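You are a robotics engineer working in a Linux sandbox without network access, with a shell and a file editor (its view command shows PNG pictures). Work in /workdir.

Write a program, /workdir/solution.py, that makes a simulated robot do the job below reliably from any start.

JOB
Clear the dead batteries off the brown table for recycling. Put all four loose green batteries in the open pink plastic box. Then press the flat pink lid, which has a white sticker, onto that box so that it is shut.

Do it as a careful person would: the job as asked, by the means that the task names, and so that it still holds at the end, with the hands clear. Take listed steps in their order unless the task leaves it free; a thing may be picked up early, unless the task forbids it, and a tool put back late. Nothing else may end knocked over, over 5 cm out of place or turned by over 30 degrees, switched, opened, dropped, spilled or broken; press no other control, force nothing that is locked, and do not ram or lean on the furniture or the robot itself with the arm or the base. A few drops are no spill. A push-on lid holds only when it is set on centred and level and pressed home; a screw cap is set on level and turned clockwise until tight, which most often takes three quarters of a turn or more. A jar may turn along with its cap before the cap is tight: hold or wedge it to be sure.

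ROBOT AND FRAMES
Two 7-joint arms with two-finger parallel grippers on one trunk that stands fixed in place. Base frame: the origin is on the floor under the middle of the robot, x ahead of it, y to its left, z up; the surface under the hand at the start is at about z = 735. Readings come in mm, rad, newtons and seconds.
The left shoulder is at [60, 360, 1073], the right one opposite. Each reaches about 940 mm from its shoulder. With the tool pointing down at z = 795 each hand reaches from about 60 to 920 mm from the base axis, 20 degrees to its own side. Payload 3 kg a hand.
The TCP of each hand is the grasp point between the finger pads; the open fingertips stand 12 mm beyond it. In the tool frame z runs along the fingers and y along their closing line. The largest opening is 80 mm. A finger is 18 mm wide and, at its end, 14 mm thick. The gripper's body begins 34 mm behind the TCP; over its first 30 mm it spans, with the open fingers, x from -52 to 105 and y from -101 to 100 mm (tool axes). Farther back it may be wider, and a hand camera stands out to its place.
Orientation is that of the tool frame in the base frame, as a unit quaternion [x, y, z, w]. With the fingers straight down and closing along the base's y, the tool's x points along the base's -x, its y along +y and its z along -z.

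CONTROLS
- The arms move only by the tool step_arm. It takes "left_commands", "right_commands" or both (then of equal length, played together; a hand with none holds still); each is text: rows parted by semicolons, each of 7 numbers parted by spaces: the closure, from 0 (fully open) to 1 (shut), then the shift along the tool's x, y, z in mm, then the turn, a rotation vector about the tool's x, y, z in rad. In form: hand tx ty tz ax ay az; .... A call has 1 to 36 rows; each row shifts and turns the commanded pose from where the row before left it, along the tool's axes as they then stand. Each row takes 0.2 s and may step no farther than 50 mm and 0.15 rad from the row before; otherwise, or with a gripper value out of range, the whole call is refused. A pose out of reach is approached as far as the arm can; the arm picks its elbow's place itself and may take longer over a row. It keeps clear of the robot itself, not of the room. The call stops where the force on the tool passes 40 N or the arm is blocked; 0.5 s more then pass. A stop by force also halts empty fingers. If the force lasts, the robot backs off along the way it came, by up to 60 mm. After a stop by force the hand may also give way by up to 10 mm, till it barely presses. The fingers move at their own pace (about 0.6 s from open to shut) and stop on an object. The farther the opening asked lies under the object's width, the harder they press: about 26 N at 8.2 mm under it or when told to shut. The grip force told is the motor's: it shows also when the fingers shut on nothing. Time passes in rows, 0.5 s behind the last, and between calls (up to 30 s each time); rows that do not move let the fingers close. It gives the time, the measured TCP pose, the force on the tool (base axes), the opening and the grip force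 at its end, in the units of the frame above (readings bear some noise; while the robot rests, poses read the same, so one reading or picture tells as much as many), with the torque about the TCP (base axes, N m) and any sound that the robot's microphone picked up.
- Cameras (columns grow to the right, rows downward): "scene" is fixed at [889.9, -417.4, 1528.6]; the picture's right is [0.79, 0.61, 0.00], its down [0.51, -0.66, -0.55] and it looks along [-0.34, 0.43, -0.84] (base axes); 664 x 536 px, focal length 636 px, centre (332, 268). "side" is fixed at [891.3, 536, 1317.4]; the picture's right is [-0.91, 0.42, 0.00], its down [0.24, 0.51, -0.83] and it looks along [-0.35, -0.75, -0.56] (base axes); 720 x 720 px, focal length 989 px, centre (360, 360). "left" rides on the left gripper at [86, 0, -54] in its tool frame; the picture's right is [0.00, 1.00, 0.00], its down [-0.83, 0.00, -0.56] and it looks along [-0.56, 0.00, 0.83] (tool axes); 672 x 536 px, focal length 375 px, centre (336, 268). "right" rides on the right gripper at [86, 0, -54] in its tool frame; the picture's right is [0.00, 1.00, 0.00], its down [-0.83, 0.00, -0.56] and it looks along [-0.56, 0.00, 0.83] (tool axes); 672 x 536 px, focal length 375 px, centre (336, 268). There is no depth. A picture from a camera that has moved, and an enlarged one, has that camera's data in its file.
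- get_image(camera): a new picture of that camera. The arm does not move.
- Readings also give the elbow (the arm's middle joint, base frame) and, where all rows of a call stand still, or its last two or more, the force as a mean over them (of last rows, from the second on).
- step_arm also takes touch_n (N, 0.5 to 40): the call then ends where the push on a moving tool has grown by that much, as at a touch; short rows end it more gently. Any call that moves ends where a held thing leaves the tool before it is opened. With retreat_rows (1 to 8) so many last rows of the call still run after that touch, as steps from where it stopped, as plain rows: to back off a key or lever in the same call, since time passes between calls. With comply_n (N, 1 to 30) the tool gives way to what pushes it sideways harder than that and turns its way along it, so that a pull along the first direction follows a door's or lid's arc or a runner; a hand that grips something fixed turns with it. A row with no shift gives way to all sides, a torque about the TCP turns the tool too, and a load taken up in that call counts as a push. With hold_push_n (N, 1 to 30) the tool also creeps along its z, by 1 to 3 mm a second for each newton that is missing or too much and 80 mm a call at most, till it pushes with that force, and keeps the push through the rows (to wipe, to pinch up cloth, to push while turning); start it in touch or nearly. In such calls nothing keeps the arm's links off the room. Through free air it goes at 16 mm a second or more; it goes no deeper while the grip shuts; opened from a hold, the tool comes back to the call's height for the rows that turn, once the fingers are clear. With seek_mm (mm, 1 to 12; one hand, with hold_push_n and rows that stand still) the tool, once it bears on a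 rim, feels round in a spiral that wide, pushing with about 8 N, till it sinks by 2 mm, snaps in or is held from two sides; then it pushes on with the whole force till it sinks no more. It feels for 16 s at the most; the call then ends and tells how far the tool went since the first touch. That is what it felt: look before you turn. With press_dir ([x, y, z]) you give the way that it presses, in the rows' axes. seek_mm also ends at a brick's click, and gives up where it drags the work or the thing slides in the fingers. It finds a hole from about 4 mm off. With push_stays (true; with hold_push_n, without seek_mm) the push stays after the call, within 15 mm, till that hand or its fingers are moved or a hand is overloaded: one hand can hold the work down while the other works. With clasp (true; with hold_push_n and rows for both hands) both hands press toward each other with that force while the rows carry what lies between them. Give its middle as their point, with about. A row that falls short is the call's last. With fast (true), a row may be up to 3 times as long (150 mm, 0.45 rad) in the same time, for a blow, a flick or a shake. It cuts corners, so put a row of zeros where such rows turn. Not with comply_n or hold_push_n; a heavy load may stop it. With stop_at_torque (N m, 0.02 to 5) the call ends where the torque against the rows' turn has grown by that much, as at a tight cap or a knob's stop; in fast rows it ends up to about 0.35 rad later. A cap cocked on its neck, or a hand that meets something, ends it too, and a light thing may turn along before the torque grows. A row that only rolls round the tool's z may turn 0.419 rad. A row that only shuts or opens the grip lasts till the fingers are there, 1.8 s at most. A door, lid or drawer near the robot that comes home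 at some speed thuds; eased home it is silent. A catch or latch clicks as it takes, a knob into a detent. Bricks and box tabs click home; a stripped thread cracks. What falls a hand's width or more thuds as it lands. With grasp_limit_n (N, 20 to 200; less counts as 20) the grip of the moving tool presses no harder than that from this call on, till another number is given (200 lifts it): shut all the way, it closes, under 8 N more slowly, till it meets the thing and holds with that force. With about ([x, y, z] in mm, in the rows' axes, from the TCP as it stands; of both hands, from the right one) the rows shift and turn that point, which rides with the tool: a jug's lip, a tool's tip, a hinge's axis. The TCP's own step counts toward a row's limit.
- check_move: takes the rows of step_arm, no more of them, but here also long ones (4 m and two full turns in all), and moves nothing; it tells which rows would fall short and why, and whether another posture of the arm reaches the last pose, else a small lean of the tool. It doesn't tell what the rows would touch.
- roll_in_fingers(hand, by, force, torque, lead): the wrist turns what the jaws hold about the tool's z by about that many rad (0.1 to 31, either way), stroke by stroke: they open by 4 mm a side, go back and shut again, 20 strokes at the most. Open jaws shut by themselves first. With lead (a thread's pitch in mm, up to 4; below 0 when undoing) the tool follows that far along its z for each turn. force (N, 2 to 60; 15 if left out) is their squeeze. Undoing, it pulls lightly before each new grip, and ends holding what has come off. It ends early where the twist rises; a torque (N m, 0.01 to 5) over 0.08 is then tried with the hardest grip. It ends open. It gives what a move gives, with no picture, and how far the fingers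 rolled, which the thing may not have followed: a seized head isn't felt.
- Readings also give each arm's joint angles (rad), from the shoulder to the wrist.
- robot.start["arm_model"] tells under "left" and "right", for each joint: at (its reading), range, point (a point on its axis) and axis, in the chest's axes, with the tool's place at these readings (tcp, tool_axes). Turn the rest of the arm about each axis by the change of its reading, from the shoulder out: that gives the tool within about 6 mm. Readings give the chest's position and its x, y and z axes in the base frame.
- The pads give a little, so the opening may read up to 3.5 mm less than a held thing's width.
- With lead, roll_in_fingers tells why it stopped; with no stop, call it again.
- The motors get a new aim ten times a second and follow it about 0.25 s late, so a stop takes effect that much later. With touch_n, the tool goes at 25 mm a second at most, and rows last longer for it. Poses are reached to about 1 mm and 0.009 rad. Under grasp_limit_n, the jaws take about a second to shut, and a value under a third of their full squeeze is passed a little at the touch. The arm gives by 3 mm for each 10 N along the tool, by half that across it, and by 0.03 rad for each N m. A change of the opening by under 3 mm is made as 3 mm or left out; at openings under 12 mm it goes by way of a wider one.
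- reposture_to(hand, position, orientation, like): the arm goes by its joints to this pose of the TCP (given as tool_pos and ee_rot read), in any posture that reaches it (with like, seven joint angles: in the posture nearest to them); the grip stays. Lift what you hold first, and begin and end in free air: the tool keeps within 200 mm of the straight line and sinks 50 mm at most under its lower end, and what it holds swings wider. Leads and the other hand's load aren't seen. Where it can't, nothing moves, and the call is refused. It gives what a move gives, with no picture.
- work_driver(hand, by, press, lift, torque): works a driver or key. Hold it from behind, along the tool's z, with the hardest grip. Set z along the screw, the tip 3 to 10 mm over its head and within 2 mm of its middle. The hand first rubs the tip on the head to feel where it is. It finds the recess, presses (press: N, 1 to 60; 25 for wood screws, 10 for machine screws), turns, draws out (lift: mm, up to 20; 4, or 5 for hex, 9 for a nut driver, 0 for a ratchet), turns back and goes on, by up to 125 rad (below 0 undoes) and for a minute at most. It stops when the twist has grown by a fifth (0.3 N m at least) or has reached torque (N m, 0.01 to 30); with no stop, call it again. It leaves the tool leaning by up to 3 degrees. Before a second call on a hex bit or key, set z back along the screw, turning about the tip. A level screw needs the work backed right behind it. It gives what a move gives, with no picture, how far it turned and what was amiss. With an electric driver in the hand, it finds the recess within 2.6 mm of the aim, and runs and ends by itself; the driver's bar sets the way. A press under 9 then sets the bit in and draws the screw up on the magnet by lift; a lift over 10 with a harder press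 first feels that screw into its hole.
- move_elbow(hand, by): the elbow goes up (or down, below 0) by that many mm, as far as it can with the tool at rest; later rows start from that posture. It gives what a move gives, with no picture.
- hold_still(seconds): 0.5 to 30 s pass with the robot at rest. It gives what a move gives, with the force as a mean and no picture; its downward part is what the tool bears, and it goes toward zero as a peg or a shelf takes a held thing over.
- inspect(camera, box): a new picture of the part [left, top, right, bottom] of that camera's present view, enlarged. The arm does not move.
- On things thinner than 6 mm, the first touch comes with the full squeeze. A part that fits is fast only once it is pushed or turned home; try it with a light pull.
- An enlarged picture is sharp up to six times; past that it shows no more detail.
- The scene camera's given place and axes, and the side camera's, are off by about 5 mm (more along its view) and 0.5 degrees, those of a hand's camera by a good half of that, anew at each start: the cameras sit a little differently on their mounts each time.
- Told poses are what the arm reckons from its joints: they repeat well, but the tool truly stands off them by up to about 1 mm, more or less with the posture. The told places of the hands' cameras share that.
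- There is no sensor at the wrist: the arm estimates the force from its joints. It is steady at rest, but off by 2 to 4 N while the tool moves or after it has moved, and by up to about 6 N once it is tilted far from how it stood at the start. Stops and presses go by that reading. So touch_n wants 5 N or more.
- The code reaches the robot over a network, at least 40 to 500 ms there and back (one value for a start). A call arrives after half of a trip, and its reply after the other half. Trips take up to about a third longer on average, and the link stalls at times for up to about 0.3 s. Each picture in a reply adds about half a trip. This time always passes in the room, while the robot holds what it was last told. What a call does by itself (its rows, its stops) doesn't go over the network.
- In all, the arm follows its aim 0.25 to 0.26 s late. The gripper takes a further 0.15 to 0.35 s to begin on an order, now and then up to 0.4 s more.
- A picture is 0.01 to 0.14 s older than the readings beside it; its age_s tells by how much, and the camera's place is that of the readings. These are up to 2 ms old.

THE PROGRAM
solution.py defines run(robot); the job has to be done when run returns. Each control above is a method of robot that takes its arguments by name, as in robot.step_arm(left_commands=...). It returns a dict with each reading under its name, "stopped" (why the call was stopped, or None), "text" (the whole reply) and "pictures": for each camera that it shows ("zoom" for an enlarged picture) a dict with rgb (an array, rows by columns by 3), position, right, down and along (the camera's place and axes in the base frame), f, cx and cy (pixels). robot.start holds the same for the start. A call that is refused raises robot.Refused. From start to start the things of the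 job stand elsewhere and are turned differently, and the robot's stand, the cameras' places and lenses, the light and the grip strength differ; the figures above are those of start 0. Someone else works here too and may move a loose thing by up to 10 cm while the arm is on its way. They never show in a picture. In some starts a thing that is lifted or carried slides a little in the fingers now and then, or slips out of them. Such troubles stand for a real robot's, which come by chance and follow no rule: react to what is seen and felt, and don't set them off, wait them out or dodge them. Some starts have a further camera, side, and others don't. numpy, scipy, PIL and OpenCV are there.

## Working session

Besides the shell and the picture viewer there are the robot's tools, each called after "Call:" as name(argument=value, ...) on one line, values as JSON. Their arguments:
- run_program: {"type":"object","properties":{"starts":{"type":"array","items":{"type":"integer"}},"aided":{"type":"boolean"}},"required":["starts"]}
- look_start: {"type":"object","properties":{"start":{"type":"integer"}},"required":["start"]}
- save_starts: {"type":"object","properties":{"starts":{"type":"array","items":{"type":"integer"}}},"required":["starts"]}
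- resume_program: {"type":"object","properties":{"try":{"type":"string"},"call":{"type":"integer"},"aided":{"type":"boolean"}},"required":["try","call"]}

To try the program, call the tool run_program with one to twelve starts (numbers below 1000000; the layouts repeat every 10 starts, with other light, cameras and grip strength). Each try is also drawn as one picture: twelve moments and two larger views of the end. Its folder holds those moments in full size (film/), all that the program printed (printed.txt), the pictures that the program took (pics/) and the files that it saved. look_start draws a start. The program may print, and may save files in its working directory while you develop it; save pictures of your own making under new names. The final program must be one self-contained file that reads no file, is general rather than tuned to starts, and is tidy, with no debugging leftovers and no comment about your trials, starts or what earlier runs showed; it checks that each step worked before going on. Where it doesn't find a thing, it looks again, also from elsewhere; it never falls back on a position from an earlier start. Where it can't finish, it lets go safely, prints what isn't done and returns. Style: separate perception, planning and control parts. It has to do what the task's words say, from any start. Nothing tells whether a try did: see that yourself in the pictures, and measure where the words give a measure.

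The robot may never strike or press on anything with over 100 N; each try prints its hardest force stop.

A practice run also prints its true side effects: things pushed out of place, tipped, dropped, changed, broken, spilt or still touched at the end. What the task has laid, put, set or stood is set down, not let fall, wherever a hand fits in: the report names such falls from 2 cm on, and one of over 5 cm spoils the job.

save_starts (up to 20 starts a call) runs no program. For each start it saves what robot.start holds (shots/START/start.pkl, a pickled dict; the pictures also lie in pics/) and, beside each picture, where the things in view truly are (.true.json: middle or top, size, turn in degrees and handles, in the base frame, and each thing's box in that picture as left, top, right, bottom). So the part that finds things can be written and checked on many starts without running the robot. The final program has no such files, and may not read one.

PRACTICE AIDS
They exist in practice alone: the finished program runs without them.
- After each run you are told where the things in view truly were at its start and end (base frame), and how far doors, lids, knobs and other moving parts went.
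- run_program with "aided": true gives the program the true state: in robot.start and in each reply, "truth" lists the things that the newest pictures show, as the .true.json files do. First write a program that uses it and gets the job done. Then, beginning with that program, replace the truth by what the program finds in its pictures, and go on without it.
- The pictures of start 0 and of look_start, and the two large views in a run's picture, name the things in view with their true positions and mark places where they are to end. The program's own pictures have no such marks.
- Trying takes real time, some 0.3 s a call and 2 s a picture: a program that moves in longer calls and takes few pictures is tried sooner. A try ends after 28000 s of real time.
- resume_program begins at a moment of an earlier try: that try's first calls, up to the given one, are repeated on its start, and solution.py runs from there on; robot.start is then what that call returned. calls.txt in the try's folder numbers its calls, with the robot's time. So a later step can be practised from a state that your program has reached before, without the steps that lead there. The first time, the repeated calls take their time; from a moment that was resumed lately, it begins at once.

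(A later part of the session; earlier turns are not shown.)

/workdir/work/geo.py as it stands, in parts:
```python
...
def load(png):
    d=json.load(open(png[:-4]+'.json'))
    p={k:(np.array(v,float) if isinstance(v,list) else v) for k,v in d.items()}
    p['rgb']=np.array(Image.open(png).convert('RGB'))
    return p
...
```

View /workdir/work/m1.png

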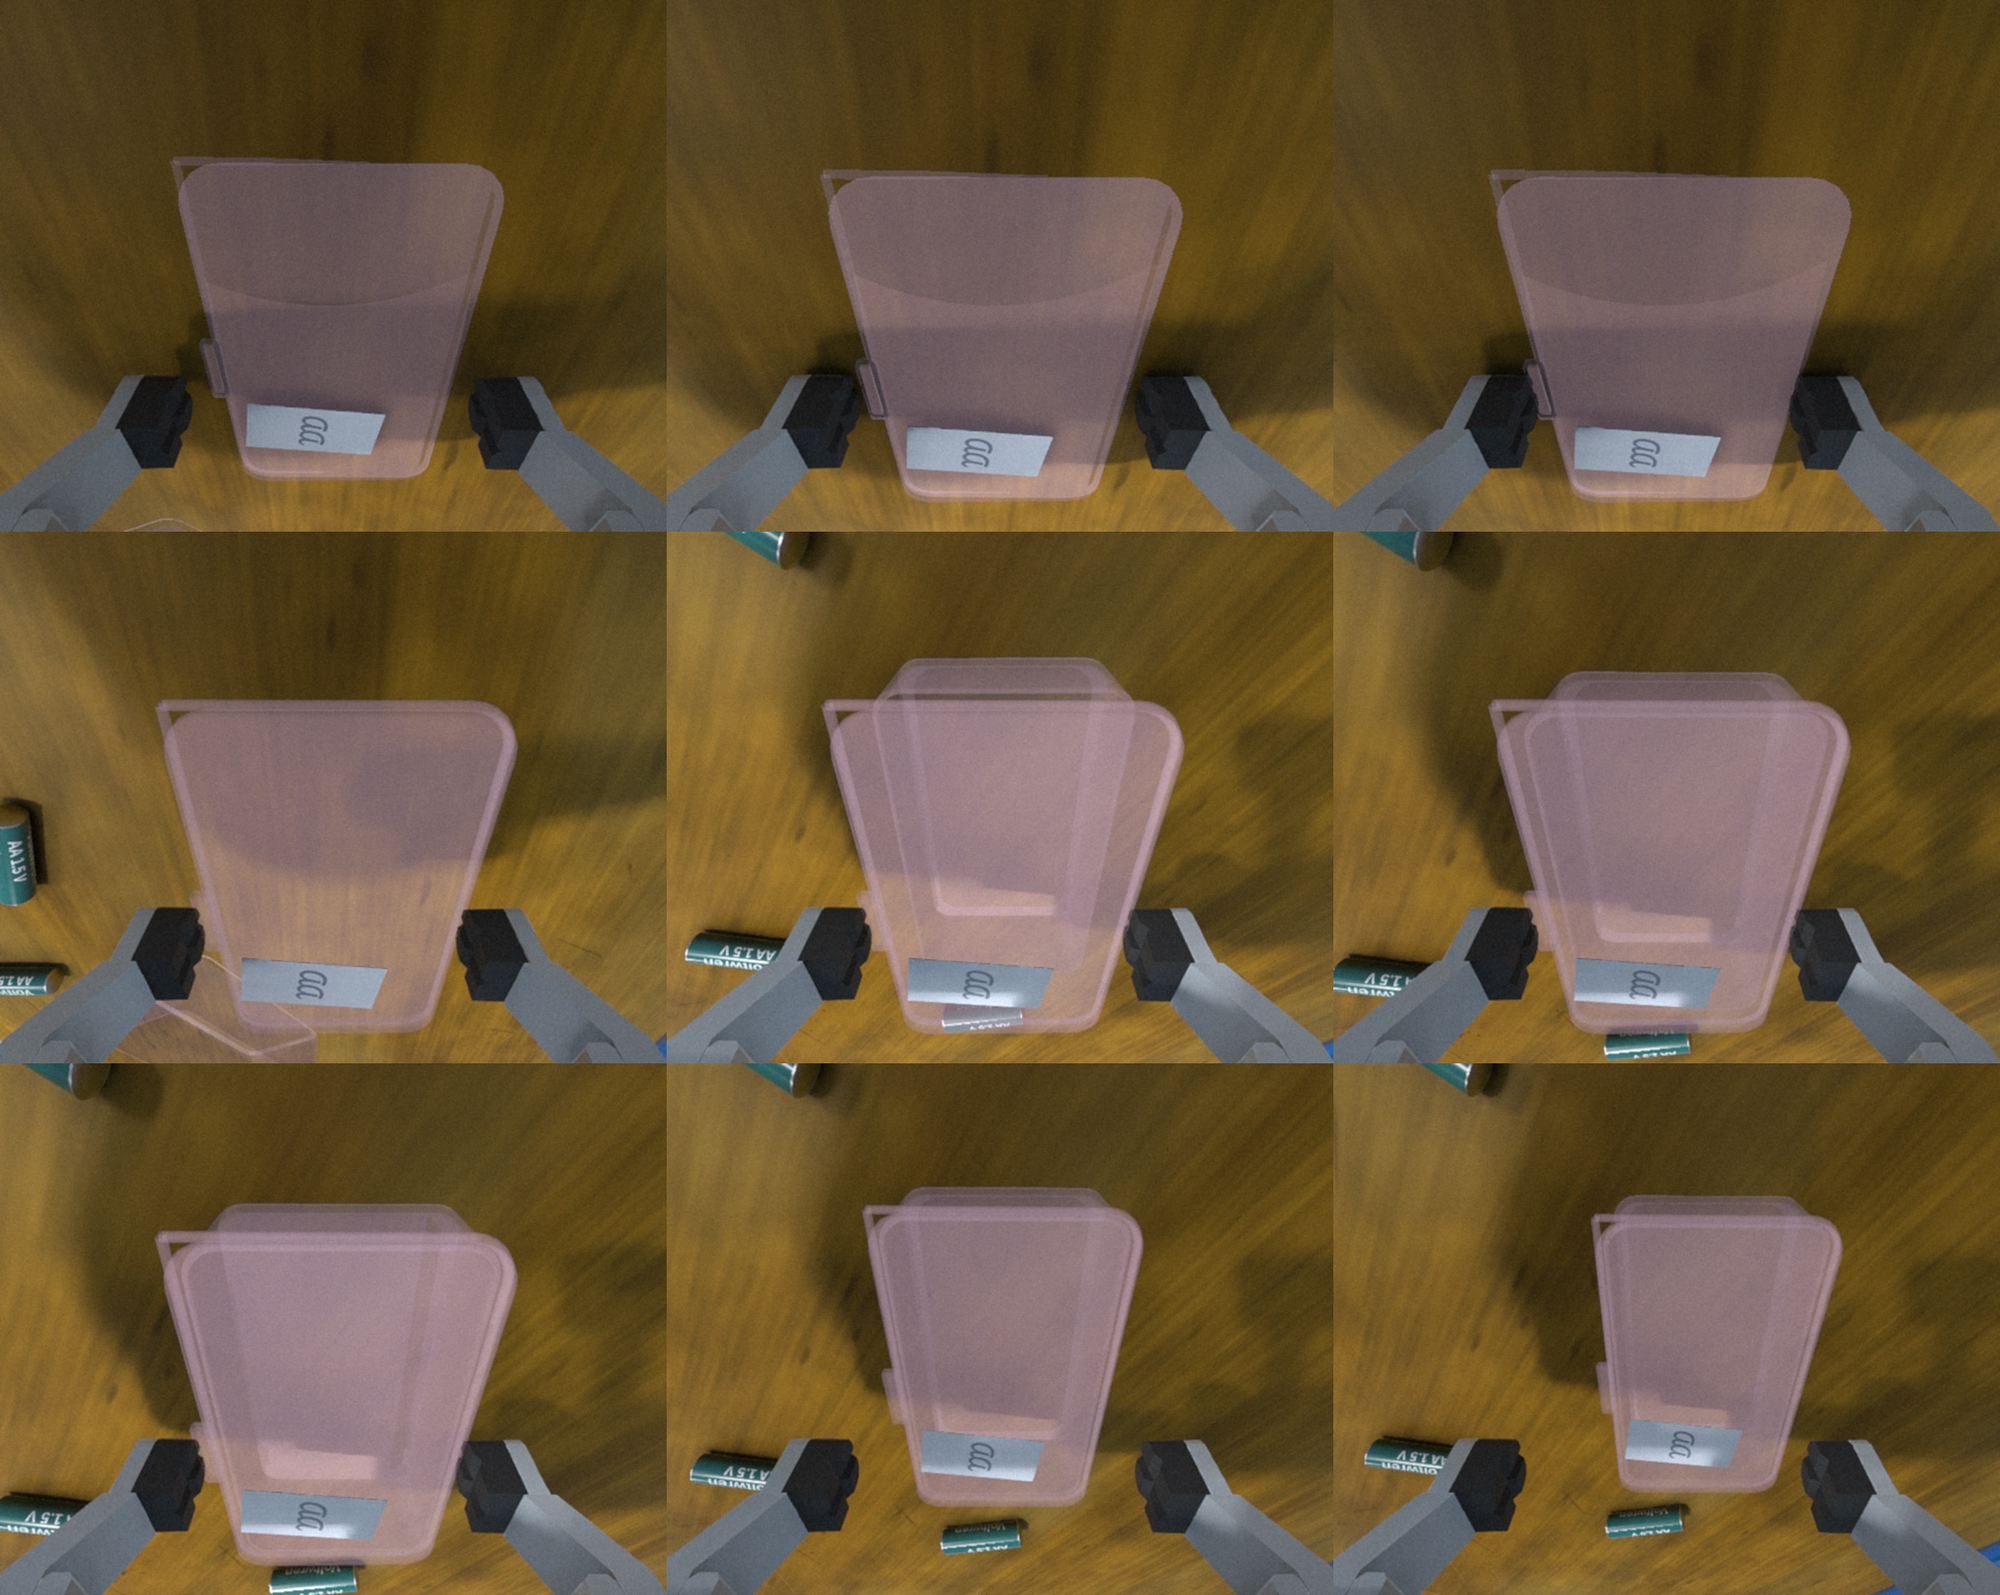

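View /workdir/work/m2.png

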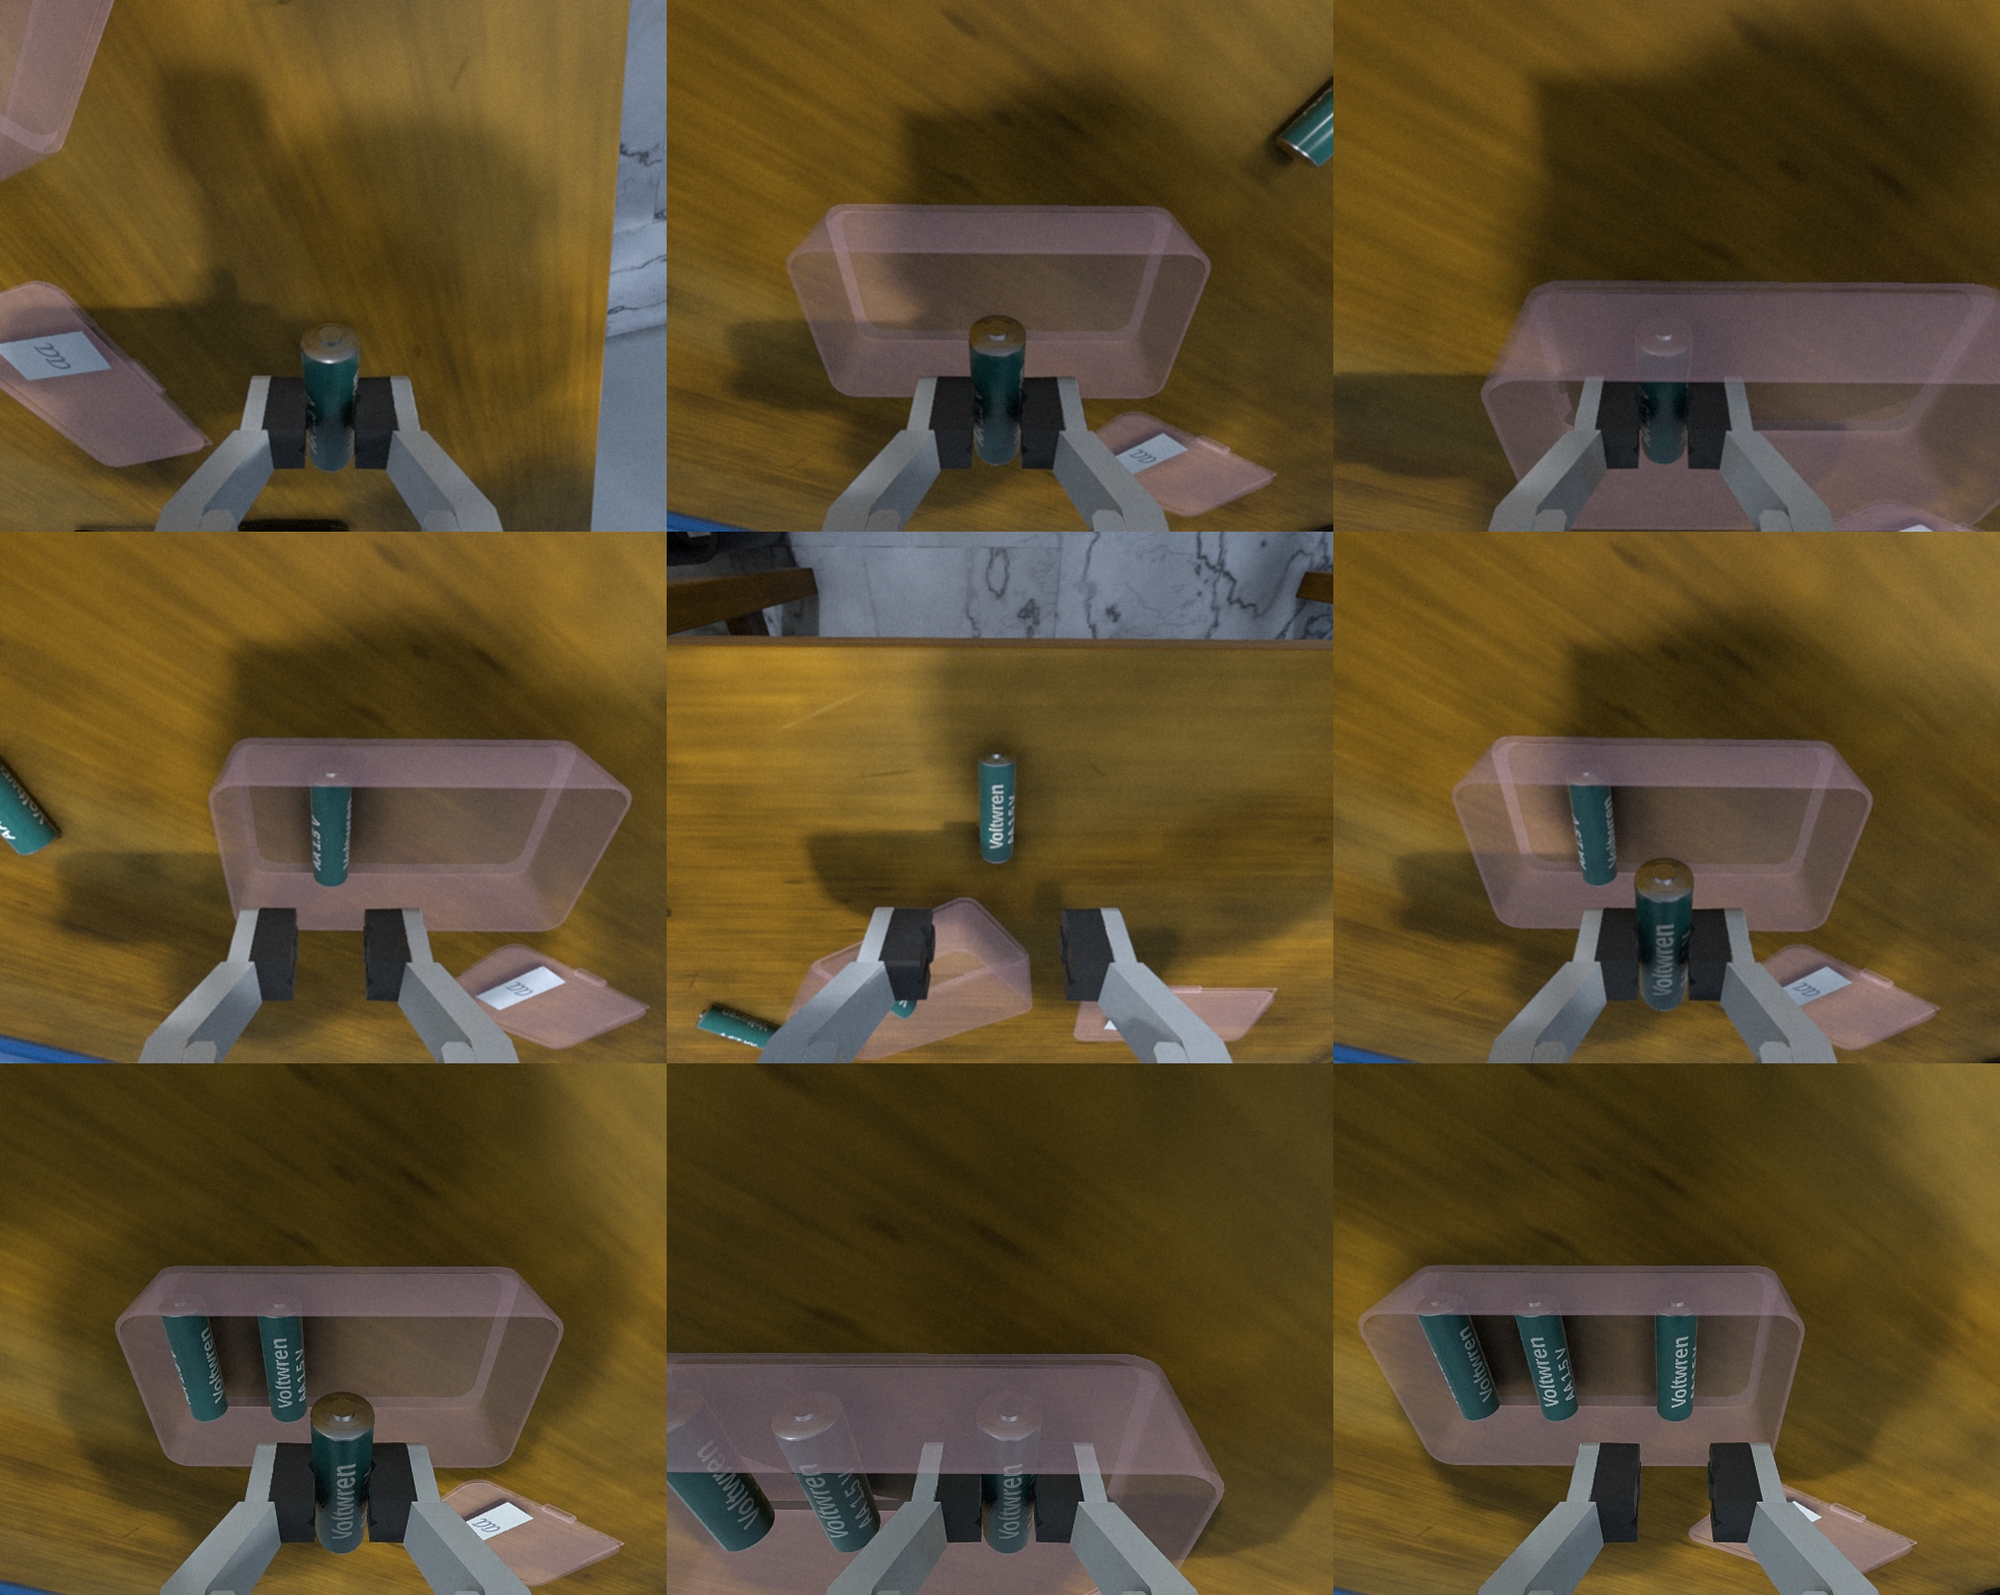

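```bash
cd /workdir && python - <<'E'
import pickle, numpy as np
for s in range(20):
    d=pickle.load(open(f'shots/{s}/start.pkl','rb'))
    print(s,d['chest position'],d['left_tool_pos'],d['right_tool_pos'],d['left_ee_rot'],[ (k,round(p['f'],1),p['rgb'].shape) for k,p in d['pictures'].items()])
print(d.keys()); print(d['arm_model']['left'])
import json
print(json.load(open('shots/3/pics/000_left.true.json')))
print(open('runs/007_start5/pics/010_left.json').read())
print(open('runs/007_start5/calls.txt').read()[:1500])
E
```

```text
0 [0.2, -0.1, 1072.9] [575.4, 224.9, 983.7] [604.7, -330.7, 992.4] [0.001, 1.0, -0.001, 0.0] [('scene', 636.0, (536, 664, 3)), ('right', 374.8, (536, 672, 3)), ('left', 374.8, (536, 672, 3)), ('side', 989.1, (720, 720, 3))]
1 [0.0, -0.1, 1073.2] [577.1, 244.4, 1017.6] [530.2, -216.1, 1066.0] [0.0, 1.0, 0.0, 0.0] [('scene', 736.3, (536, 664, 3)), ('right', 374.8, (536, 672, 3)), ('left', 374.8, (536, 672, 3)), ('side', 989.1, (720, 720, 3))]
2 [-0.1, -0.0, 1072.9] [565.1, 196.9, 987.9] [490.7, -246.3, 1059.9] [0.001, 1.0, 0.0, 0.0] [('scene', 712.2, (536, 664, 3)), ('right', 374.8, (536, 672, 3)), ('left', 374.8, (536, 672, 3)), ('side', 989.1, (720, 720, 3))]
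3 [-0.0, -0.0, 1073.0] [510.4, 201.2, 1012.3] [557.3, -254.7, 1027.6] [0.001, 1.0, 0.0, 0.0] [('scene', 736.3, (536, 664, 3)), ('right', 374.8, (536, 672, 3)), ('left', 374.8, (536, 672, 3)), ('side', 851.7, (720, 720, 3))]
4 [0.0, 0.1, 1073.0] [477.7, 233.7, 1043.9] [622.6, -302.6, 1084.5] [0.0, 1.0, 0.0, 0.0] [('scene', 736.3, (536, 664, 3)), ('right', 374.8, (536, 672, 3)), ('left', 374.8, (536, 672, 3)), ('side', 783.4, (720, 720, 3))]
5 [0.3, -0.0, 1073.0] [558.2, 275.3, 996.5] [595.9, -257.3, 1057.9] [0.0, 1.0, 0.0, 0.0] [('scene', 682.4, (536, 664, 3)), ('right', 374.8, (536, 672, 3)), ('left', 374.8, (536, 672, 3)), ('side', 806.3, (720, 720, 3))]
6 [-0.1, 0.1, 1073.0] [509.1, 219.2, 1058.0] [467.2, -218.3, 979.2] [0.0, 1.0, 0.0, 0.0] [('scene', 736.3, (536, 664, 3)), ('right', 374.8, (536, 672, 3)), ('left', 374.8, (536, 672, 3)), ('side', 822.9, (720, 720, 3))]
7 [-0.0, -0.0, 1073.0] [576.0, 325.2, 1035.9] [555.6, -226.6, 1048.3] [0.0, 1.0, 0.0, 0.0] [('scene', 731.4, (536, 664, 3)), ('right', 374.8, (536, 672, 3)), ('left', 374.8, (536, 672, 3)), ('side', 827.5, (720, 720, 3))]
8 [0.1, -0.0, 1072.9] [514.9, 277.3, 1033.5] [477.5, -195.3, 1084.3] [0.0, 1.0, 0.0, 0.0] [('scene', 636.9, (536, 664, 3)), ('right', 374.8, (536, 672, 3)), ('left', 374.8, (536, 672, 3)), ('side', 989.1, (720, 720, 3))]
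9 [-0.0, 0.1, 1073.1] [585.9, 188.3, 997.5] [572.6, -284.5, 1034.4] [0.003, 1.0, 0.001, 0.001] [('scene', 736.3, (536, 664, 3)), ('right', 374.8, (536, 672, 3)), ('left', 374.8, (536, 672, 3)), ('side', 980.3, (720, 720, 3))]
10 [0.0, -0.1, 1073.1] [529.3, 144.0, 1056.8] [555.2, -324.1, 1067.0] [0.0, 1.0, 0.0, 0.0] [('scene', 624.1, (536, 664, 3)), ('right', 374.8, (536, 672, 3)), ('left', 374.8, (536, 672, 3)), ('side', 987.7, (720, 720, 3))]
11 [0.1, 0.1, 1073.1] [490.9, 158.9, 1024.1] [542.7, -249.6, 1040.6] [-0.001, 1.0, -0.001, 0.001] [('scene', 714.2, (536, 664, 3)), ('right', 374.8, (536, 672, 3)), ('left', 374.8, (536, 672, 3)), ('side', 703.6, (720, 720, 3))]
12 [0.1, 0.0, 1073.0] [553.7, 278.2, 1033.5] [517.1, -224.1, 1072.7] [0.001, 1.0, 0.0, 0.0] [('scene', 736.3, (536, 664, 3)), ('right', 374.8, (536, 672, 3)), ('left', 374.8, (536, 672, 3)), ('side', 847.5, (720, 720, 3))]
13 [0.0, -0.0, 1073.0] [516.5, 182.7, 1056.0] [622.4, -259.5, 1009.0] [0.002, 1.0, 0.0, -0.001] [('scene', 681.5, (536, 664, 3)), ('right', 374.8, (536, 672, 3)), ('left', 374.8, (536, 672, 3)), ('side', 989.1, (720, 720, 3))]
14 [0.1, -0.1, 1072.9] [569.4, 244.5, 1039.3] [548.0, -228.0, 1005.3] [0.001, 1.0, 0.0, 0.0] [('scene', 642.4, (536, 664, 3)), ('right', 374.8, (536, 672, 3)), ('left', 374.8, (536, 672, 3)), ('side', 974.5, (720, 720, 3))]
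15 [0.0, 0.0, 1073.0] [517.9, 289.5, 981.4] [604.6, -251.7, 990.0] [0.0, 1.0, 0.0, 0.001] [('scene', 726.0, (536, 664, 3)), ('right', 374.8, (536, 672, 3)), ('left', 374.8, (536, 672, 3)), ('side', 989.1, (720, 720, 3))]
16 [0.1, 0.0, 1073.2] [558.0, 275.8, 1082.9] [610.6, -313.4, 993.6] [0.0, 1.0, 0.0, -0.001] [('scene', 697.9, (536, 664, 3)), ('right', 374.8, (536, 672, 3)), ('left', 374.8, (536, 672, 3)), ('side', 792.3, (720, 720, 3))]
17 [-0.0, 0.1, 1072.9] [626.7, 286.3, 1025.1] [544.0, -187.3, 1033.8] [0.0, 1.0, 0.0, -0.002] [('scene', 736.3, (536, 664, 3)), ('right', 374.8, (536, 672, 3)), ('left', 374.8, (536, 672, 3)), ('side', 858.0, (720, 720, 3))]
18 [-0.1, 0.1, 1073.1] [608.3, 295.3, 998.4] [544.7, -288.2, 1069.2] [0.0, 1.0, 0.0, 0.0] [('scene', 736.3, (536, 664, 3)), ('right', 374.8, (536, 672, 3)), ('left', 374.8, (536, 672, 3)), ('side', 713.8, (720, 720, 3))]
19 [-0.0, 0.0, 1073.2] [601.4, 234.1, 1041.9] [569.4, -267.3, 993.2] [0.0, 1.0, 0.0, 0.0] [('scene', 736.3, (536, 664, 3)), ('right', 374.8, (536, 672, 3)), ('left', 374.8, (536, 672, 3)), ('side', 906.2, (720, 720, 3))]
dict_keys(['stopped', 'text', 'clock', 'left_tool_pos', 'left_ee_rot', 'left_ft_force', 'left_moment', 'left_finger_gap', 'left_gripper_force', 'left_joint angles', 'left_elbow', 'right_tool_pos', 'right_ee_rot', 'right_ft_force', 'right_moment', 'right_finger_gap', 'right_gripper_force', 'right_joint angles', 'right_elbow', 'chest position', 'chest axes', 'pictures', 'arm_model'])
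{'at': [0.14591, 0.05271, 0.08378, 2.08165, -0.00541, 1.0074, 0.23248], 'range': [[-2.86234, 2.86234], [-1.72788, 1.72788], [-2.86234, 2.86234], [0.10472, 3.03687], [-2.86234, 2.86234], [-0.57596, 3.12414], [-3.64774, 2.07694]], 'point': [[60.0, 360.0, 0.0], [60.0, 360.0, 0.0], [76.5, 357.6, 315.6], [156.7, 338.8, 311.2], [515.6, 254.4, 175.9], [515.6, 254.4, 175.9], [601.2, 234.1, 68.9]], 'axis': [[0.0, 0.0, -1.0], [0.1454, 0.9894, 0.0], [-0.0521, 0.0077, -0.9986], [0.2275, 0.9738, -0.0044], [-0.8228, 0.1946, 0.534], [0.2303, 0.9731, 0.0001], [0.0, -0.0001, 1.0]], 'slides': [False, False, False, False, False, False, False], 'tcp': [601.2, 234.1, -31.1], 'tool_axes': [[-1.0, 0.0, 0.0], [0.0, 1.0, 0.0001], [0.0, 0.0001, -1.0]]}
{'time_s': 0.0, 'things': [{'name': 'battery', 'centre': [596.0, -209.0, 742.0], 'size': [14.0, 14.0, 50.0], 'yaw': -70.0, 'tilt': 90, 'foot_top_z': [734.0, 750.0]}, {'name': 'plastic box', 'centre': [828.0, 118.0, 751.0], 'size': [122.0, 66.0, 32.0], 'yaw': 87.0, 'tilt': 0, 'foot_top_z': [735.0, 767.0], 'box': [222, 361, 321, 415]}, {'name': 'battery', 'centre': [591.0, 76.0, 742.0], 'size': [14.0, 14.0, 50.0], 'yaw': -20.0, 'tilt': 90, 'foot_top_z': [734.0, 750.0], 'box': [180, 208, 235, 236]}, {'name': 'battery', 'centre': [733.0, -198.0, 742.0], 'size': [14.0, 14.0, 50.0], 'yaw': -45.0, 'tilt': 90, 'foot_top_z': [732.0, 752.0], 'box': [0, 323, 26, 346]}, {'name': 'battery', 'centre': [545.0, -20.0, 742.0], 'size': [14.0, 14.0, 50.0], 'yaw': -90.0, 'tilt': 90, 'foot_top_z': [734.0, 750.0], 'box': [71, 148, 108, 205]}, {'name': 'cross screwdriver', 'centre': [750.0, 260.0, 750.0], 'size': [204.0, 34.0, 31.0], 'yaw': -20.0, 'tilt': 0, 'foot_top_z': [735.0, 766.0], 'handles': [[697.0, 279.0, 750.0]], 'box': [353, 273, 438, 390]}, {'name': 'box lid',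 'centre': [728.0, 100.0, 737.0], 'size': [126.0, 74.0, 4.0], 'yaw': -90.0, 'tilt': 1, 'foot_top_z': [734.0, 739.0], 'box': [195, 298, 306, 346]}]}
{"position": [590.1, -14.2, 854.9], "right": [-0.5411, 0.841, -0.0035], "down": [0.6926, 0.448, 0.5653], "along": [0.477, 0.3035, -0.8248], "f": 374.8, "cx": 336.0, "cy": 268.0, "age_s": 0.025}
1 2.4 s step_arm
2 4.8 s step_arm
3 4.9 s get_image
4 6.1 s step_arm
5 7.3 s step_arm
6 8.5 s step_arm
7 8.6 s get_image
8 10.3 s step_arm
9 10.4 s get_image
10 11.3 s step_arm
11 12.5 s step_arm
12 13.7 s step_arm
13 13.8 s get_image
14 15.3 s step_arm
15 16.3 s step_arm
16 17.5 s step_arm
17 17.6 s get_image
18 20.3 s step_arm
19 20.4 s get_image
20 22.2 s step_arm
21 22.3 s get_image
22 23.6 s step_arm
23 24.9 s step_arm
24 26.1 s step_arm
25 26.2 s get_image
26 27.9 s step_arm
27 28.0 s get_image
28 28.9 s step_arm
29 30.1 s step_arm
30 31.6 s step_arm
31 31.7 s get_image
32 34.1 s step_arm
33 34.2 s get_image
34 35.3 s step_arm
35 36.3 s step_arm
36 37.7 s step_arm
37 37.8 s get_image
38 40.5 s step_arm
39 40.6 s get_image
40 42.4 s step_arm
41 42.5 s get_image
42 43.5 s step_arm
43 44.8 s step_arm
44 46.0 s step_arm
45 46.0 s get_image
46 48.4 s step_arm
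47 48.5 s get_image
48 50.1 s step_arm
49 51.3 s step_arm
50 53.3 s step_arm
51 53.4 s get_image
52 55.5 s step_arm
53 55.6 s get_image
54 56.8 s step_arm
55 57.8 s step_arm
56 59.2 s step_arm
57 59.4 s get_image
58 62.0 s step_arm
59 62.1 s get_image
60 65.0 s step_arm
61 68.3 s step_arm
62 68.4 s get_image
63 69.7 s step_arm
64 71.6 s step_arm
65 72.8 s step_arm
66 72.9 s get_image
67 74.6 s step_arm
68 74.7 s get_image
69 75.5 s step_arm
70 76.7 s step_arm
71 78.2 s step_arm
72 78.3 s get_image
73 79.8 s step_arm
74 80.8 s step_arm
75 82.2 s step_arm
76 82.3 s get_image
77 85.0 s step_arm
78 85.1 s get_image
```

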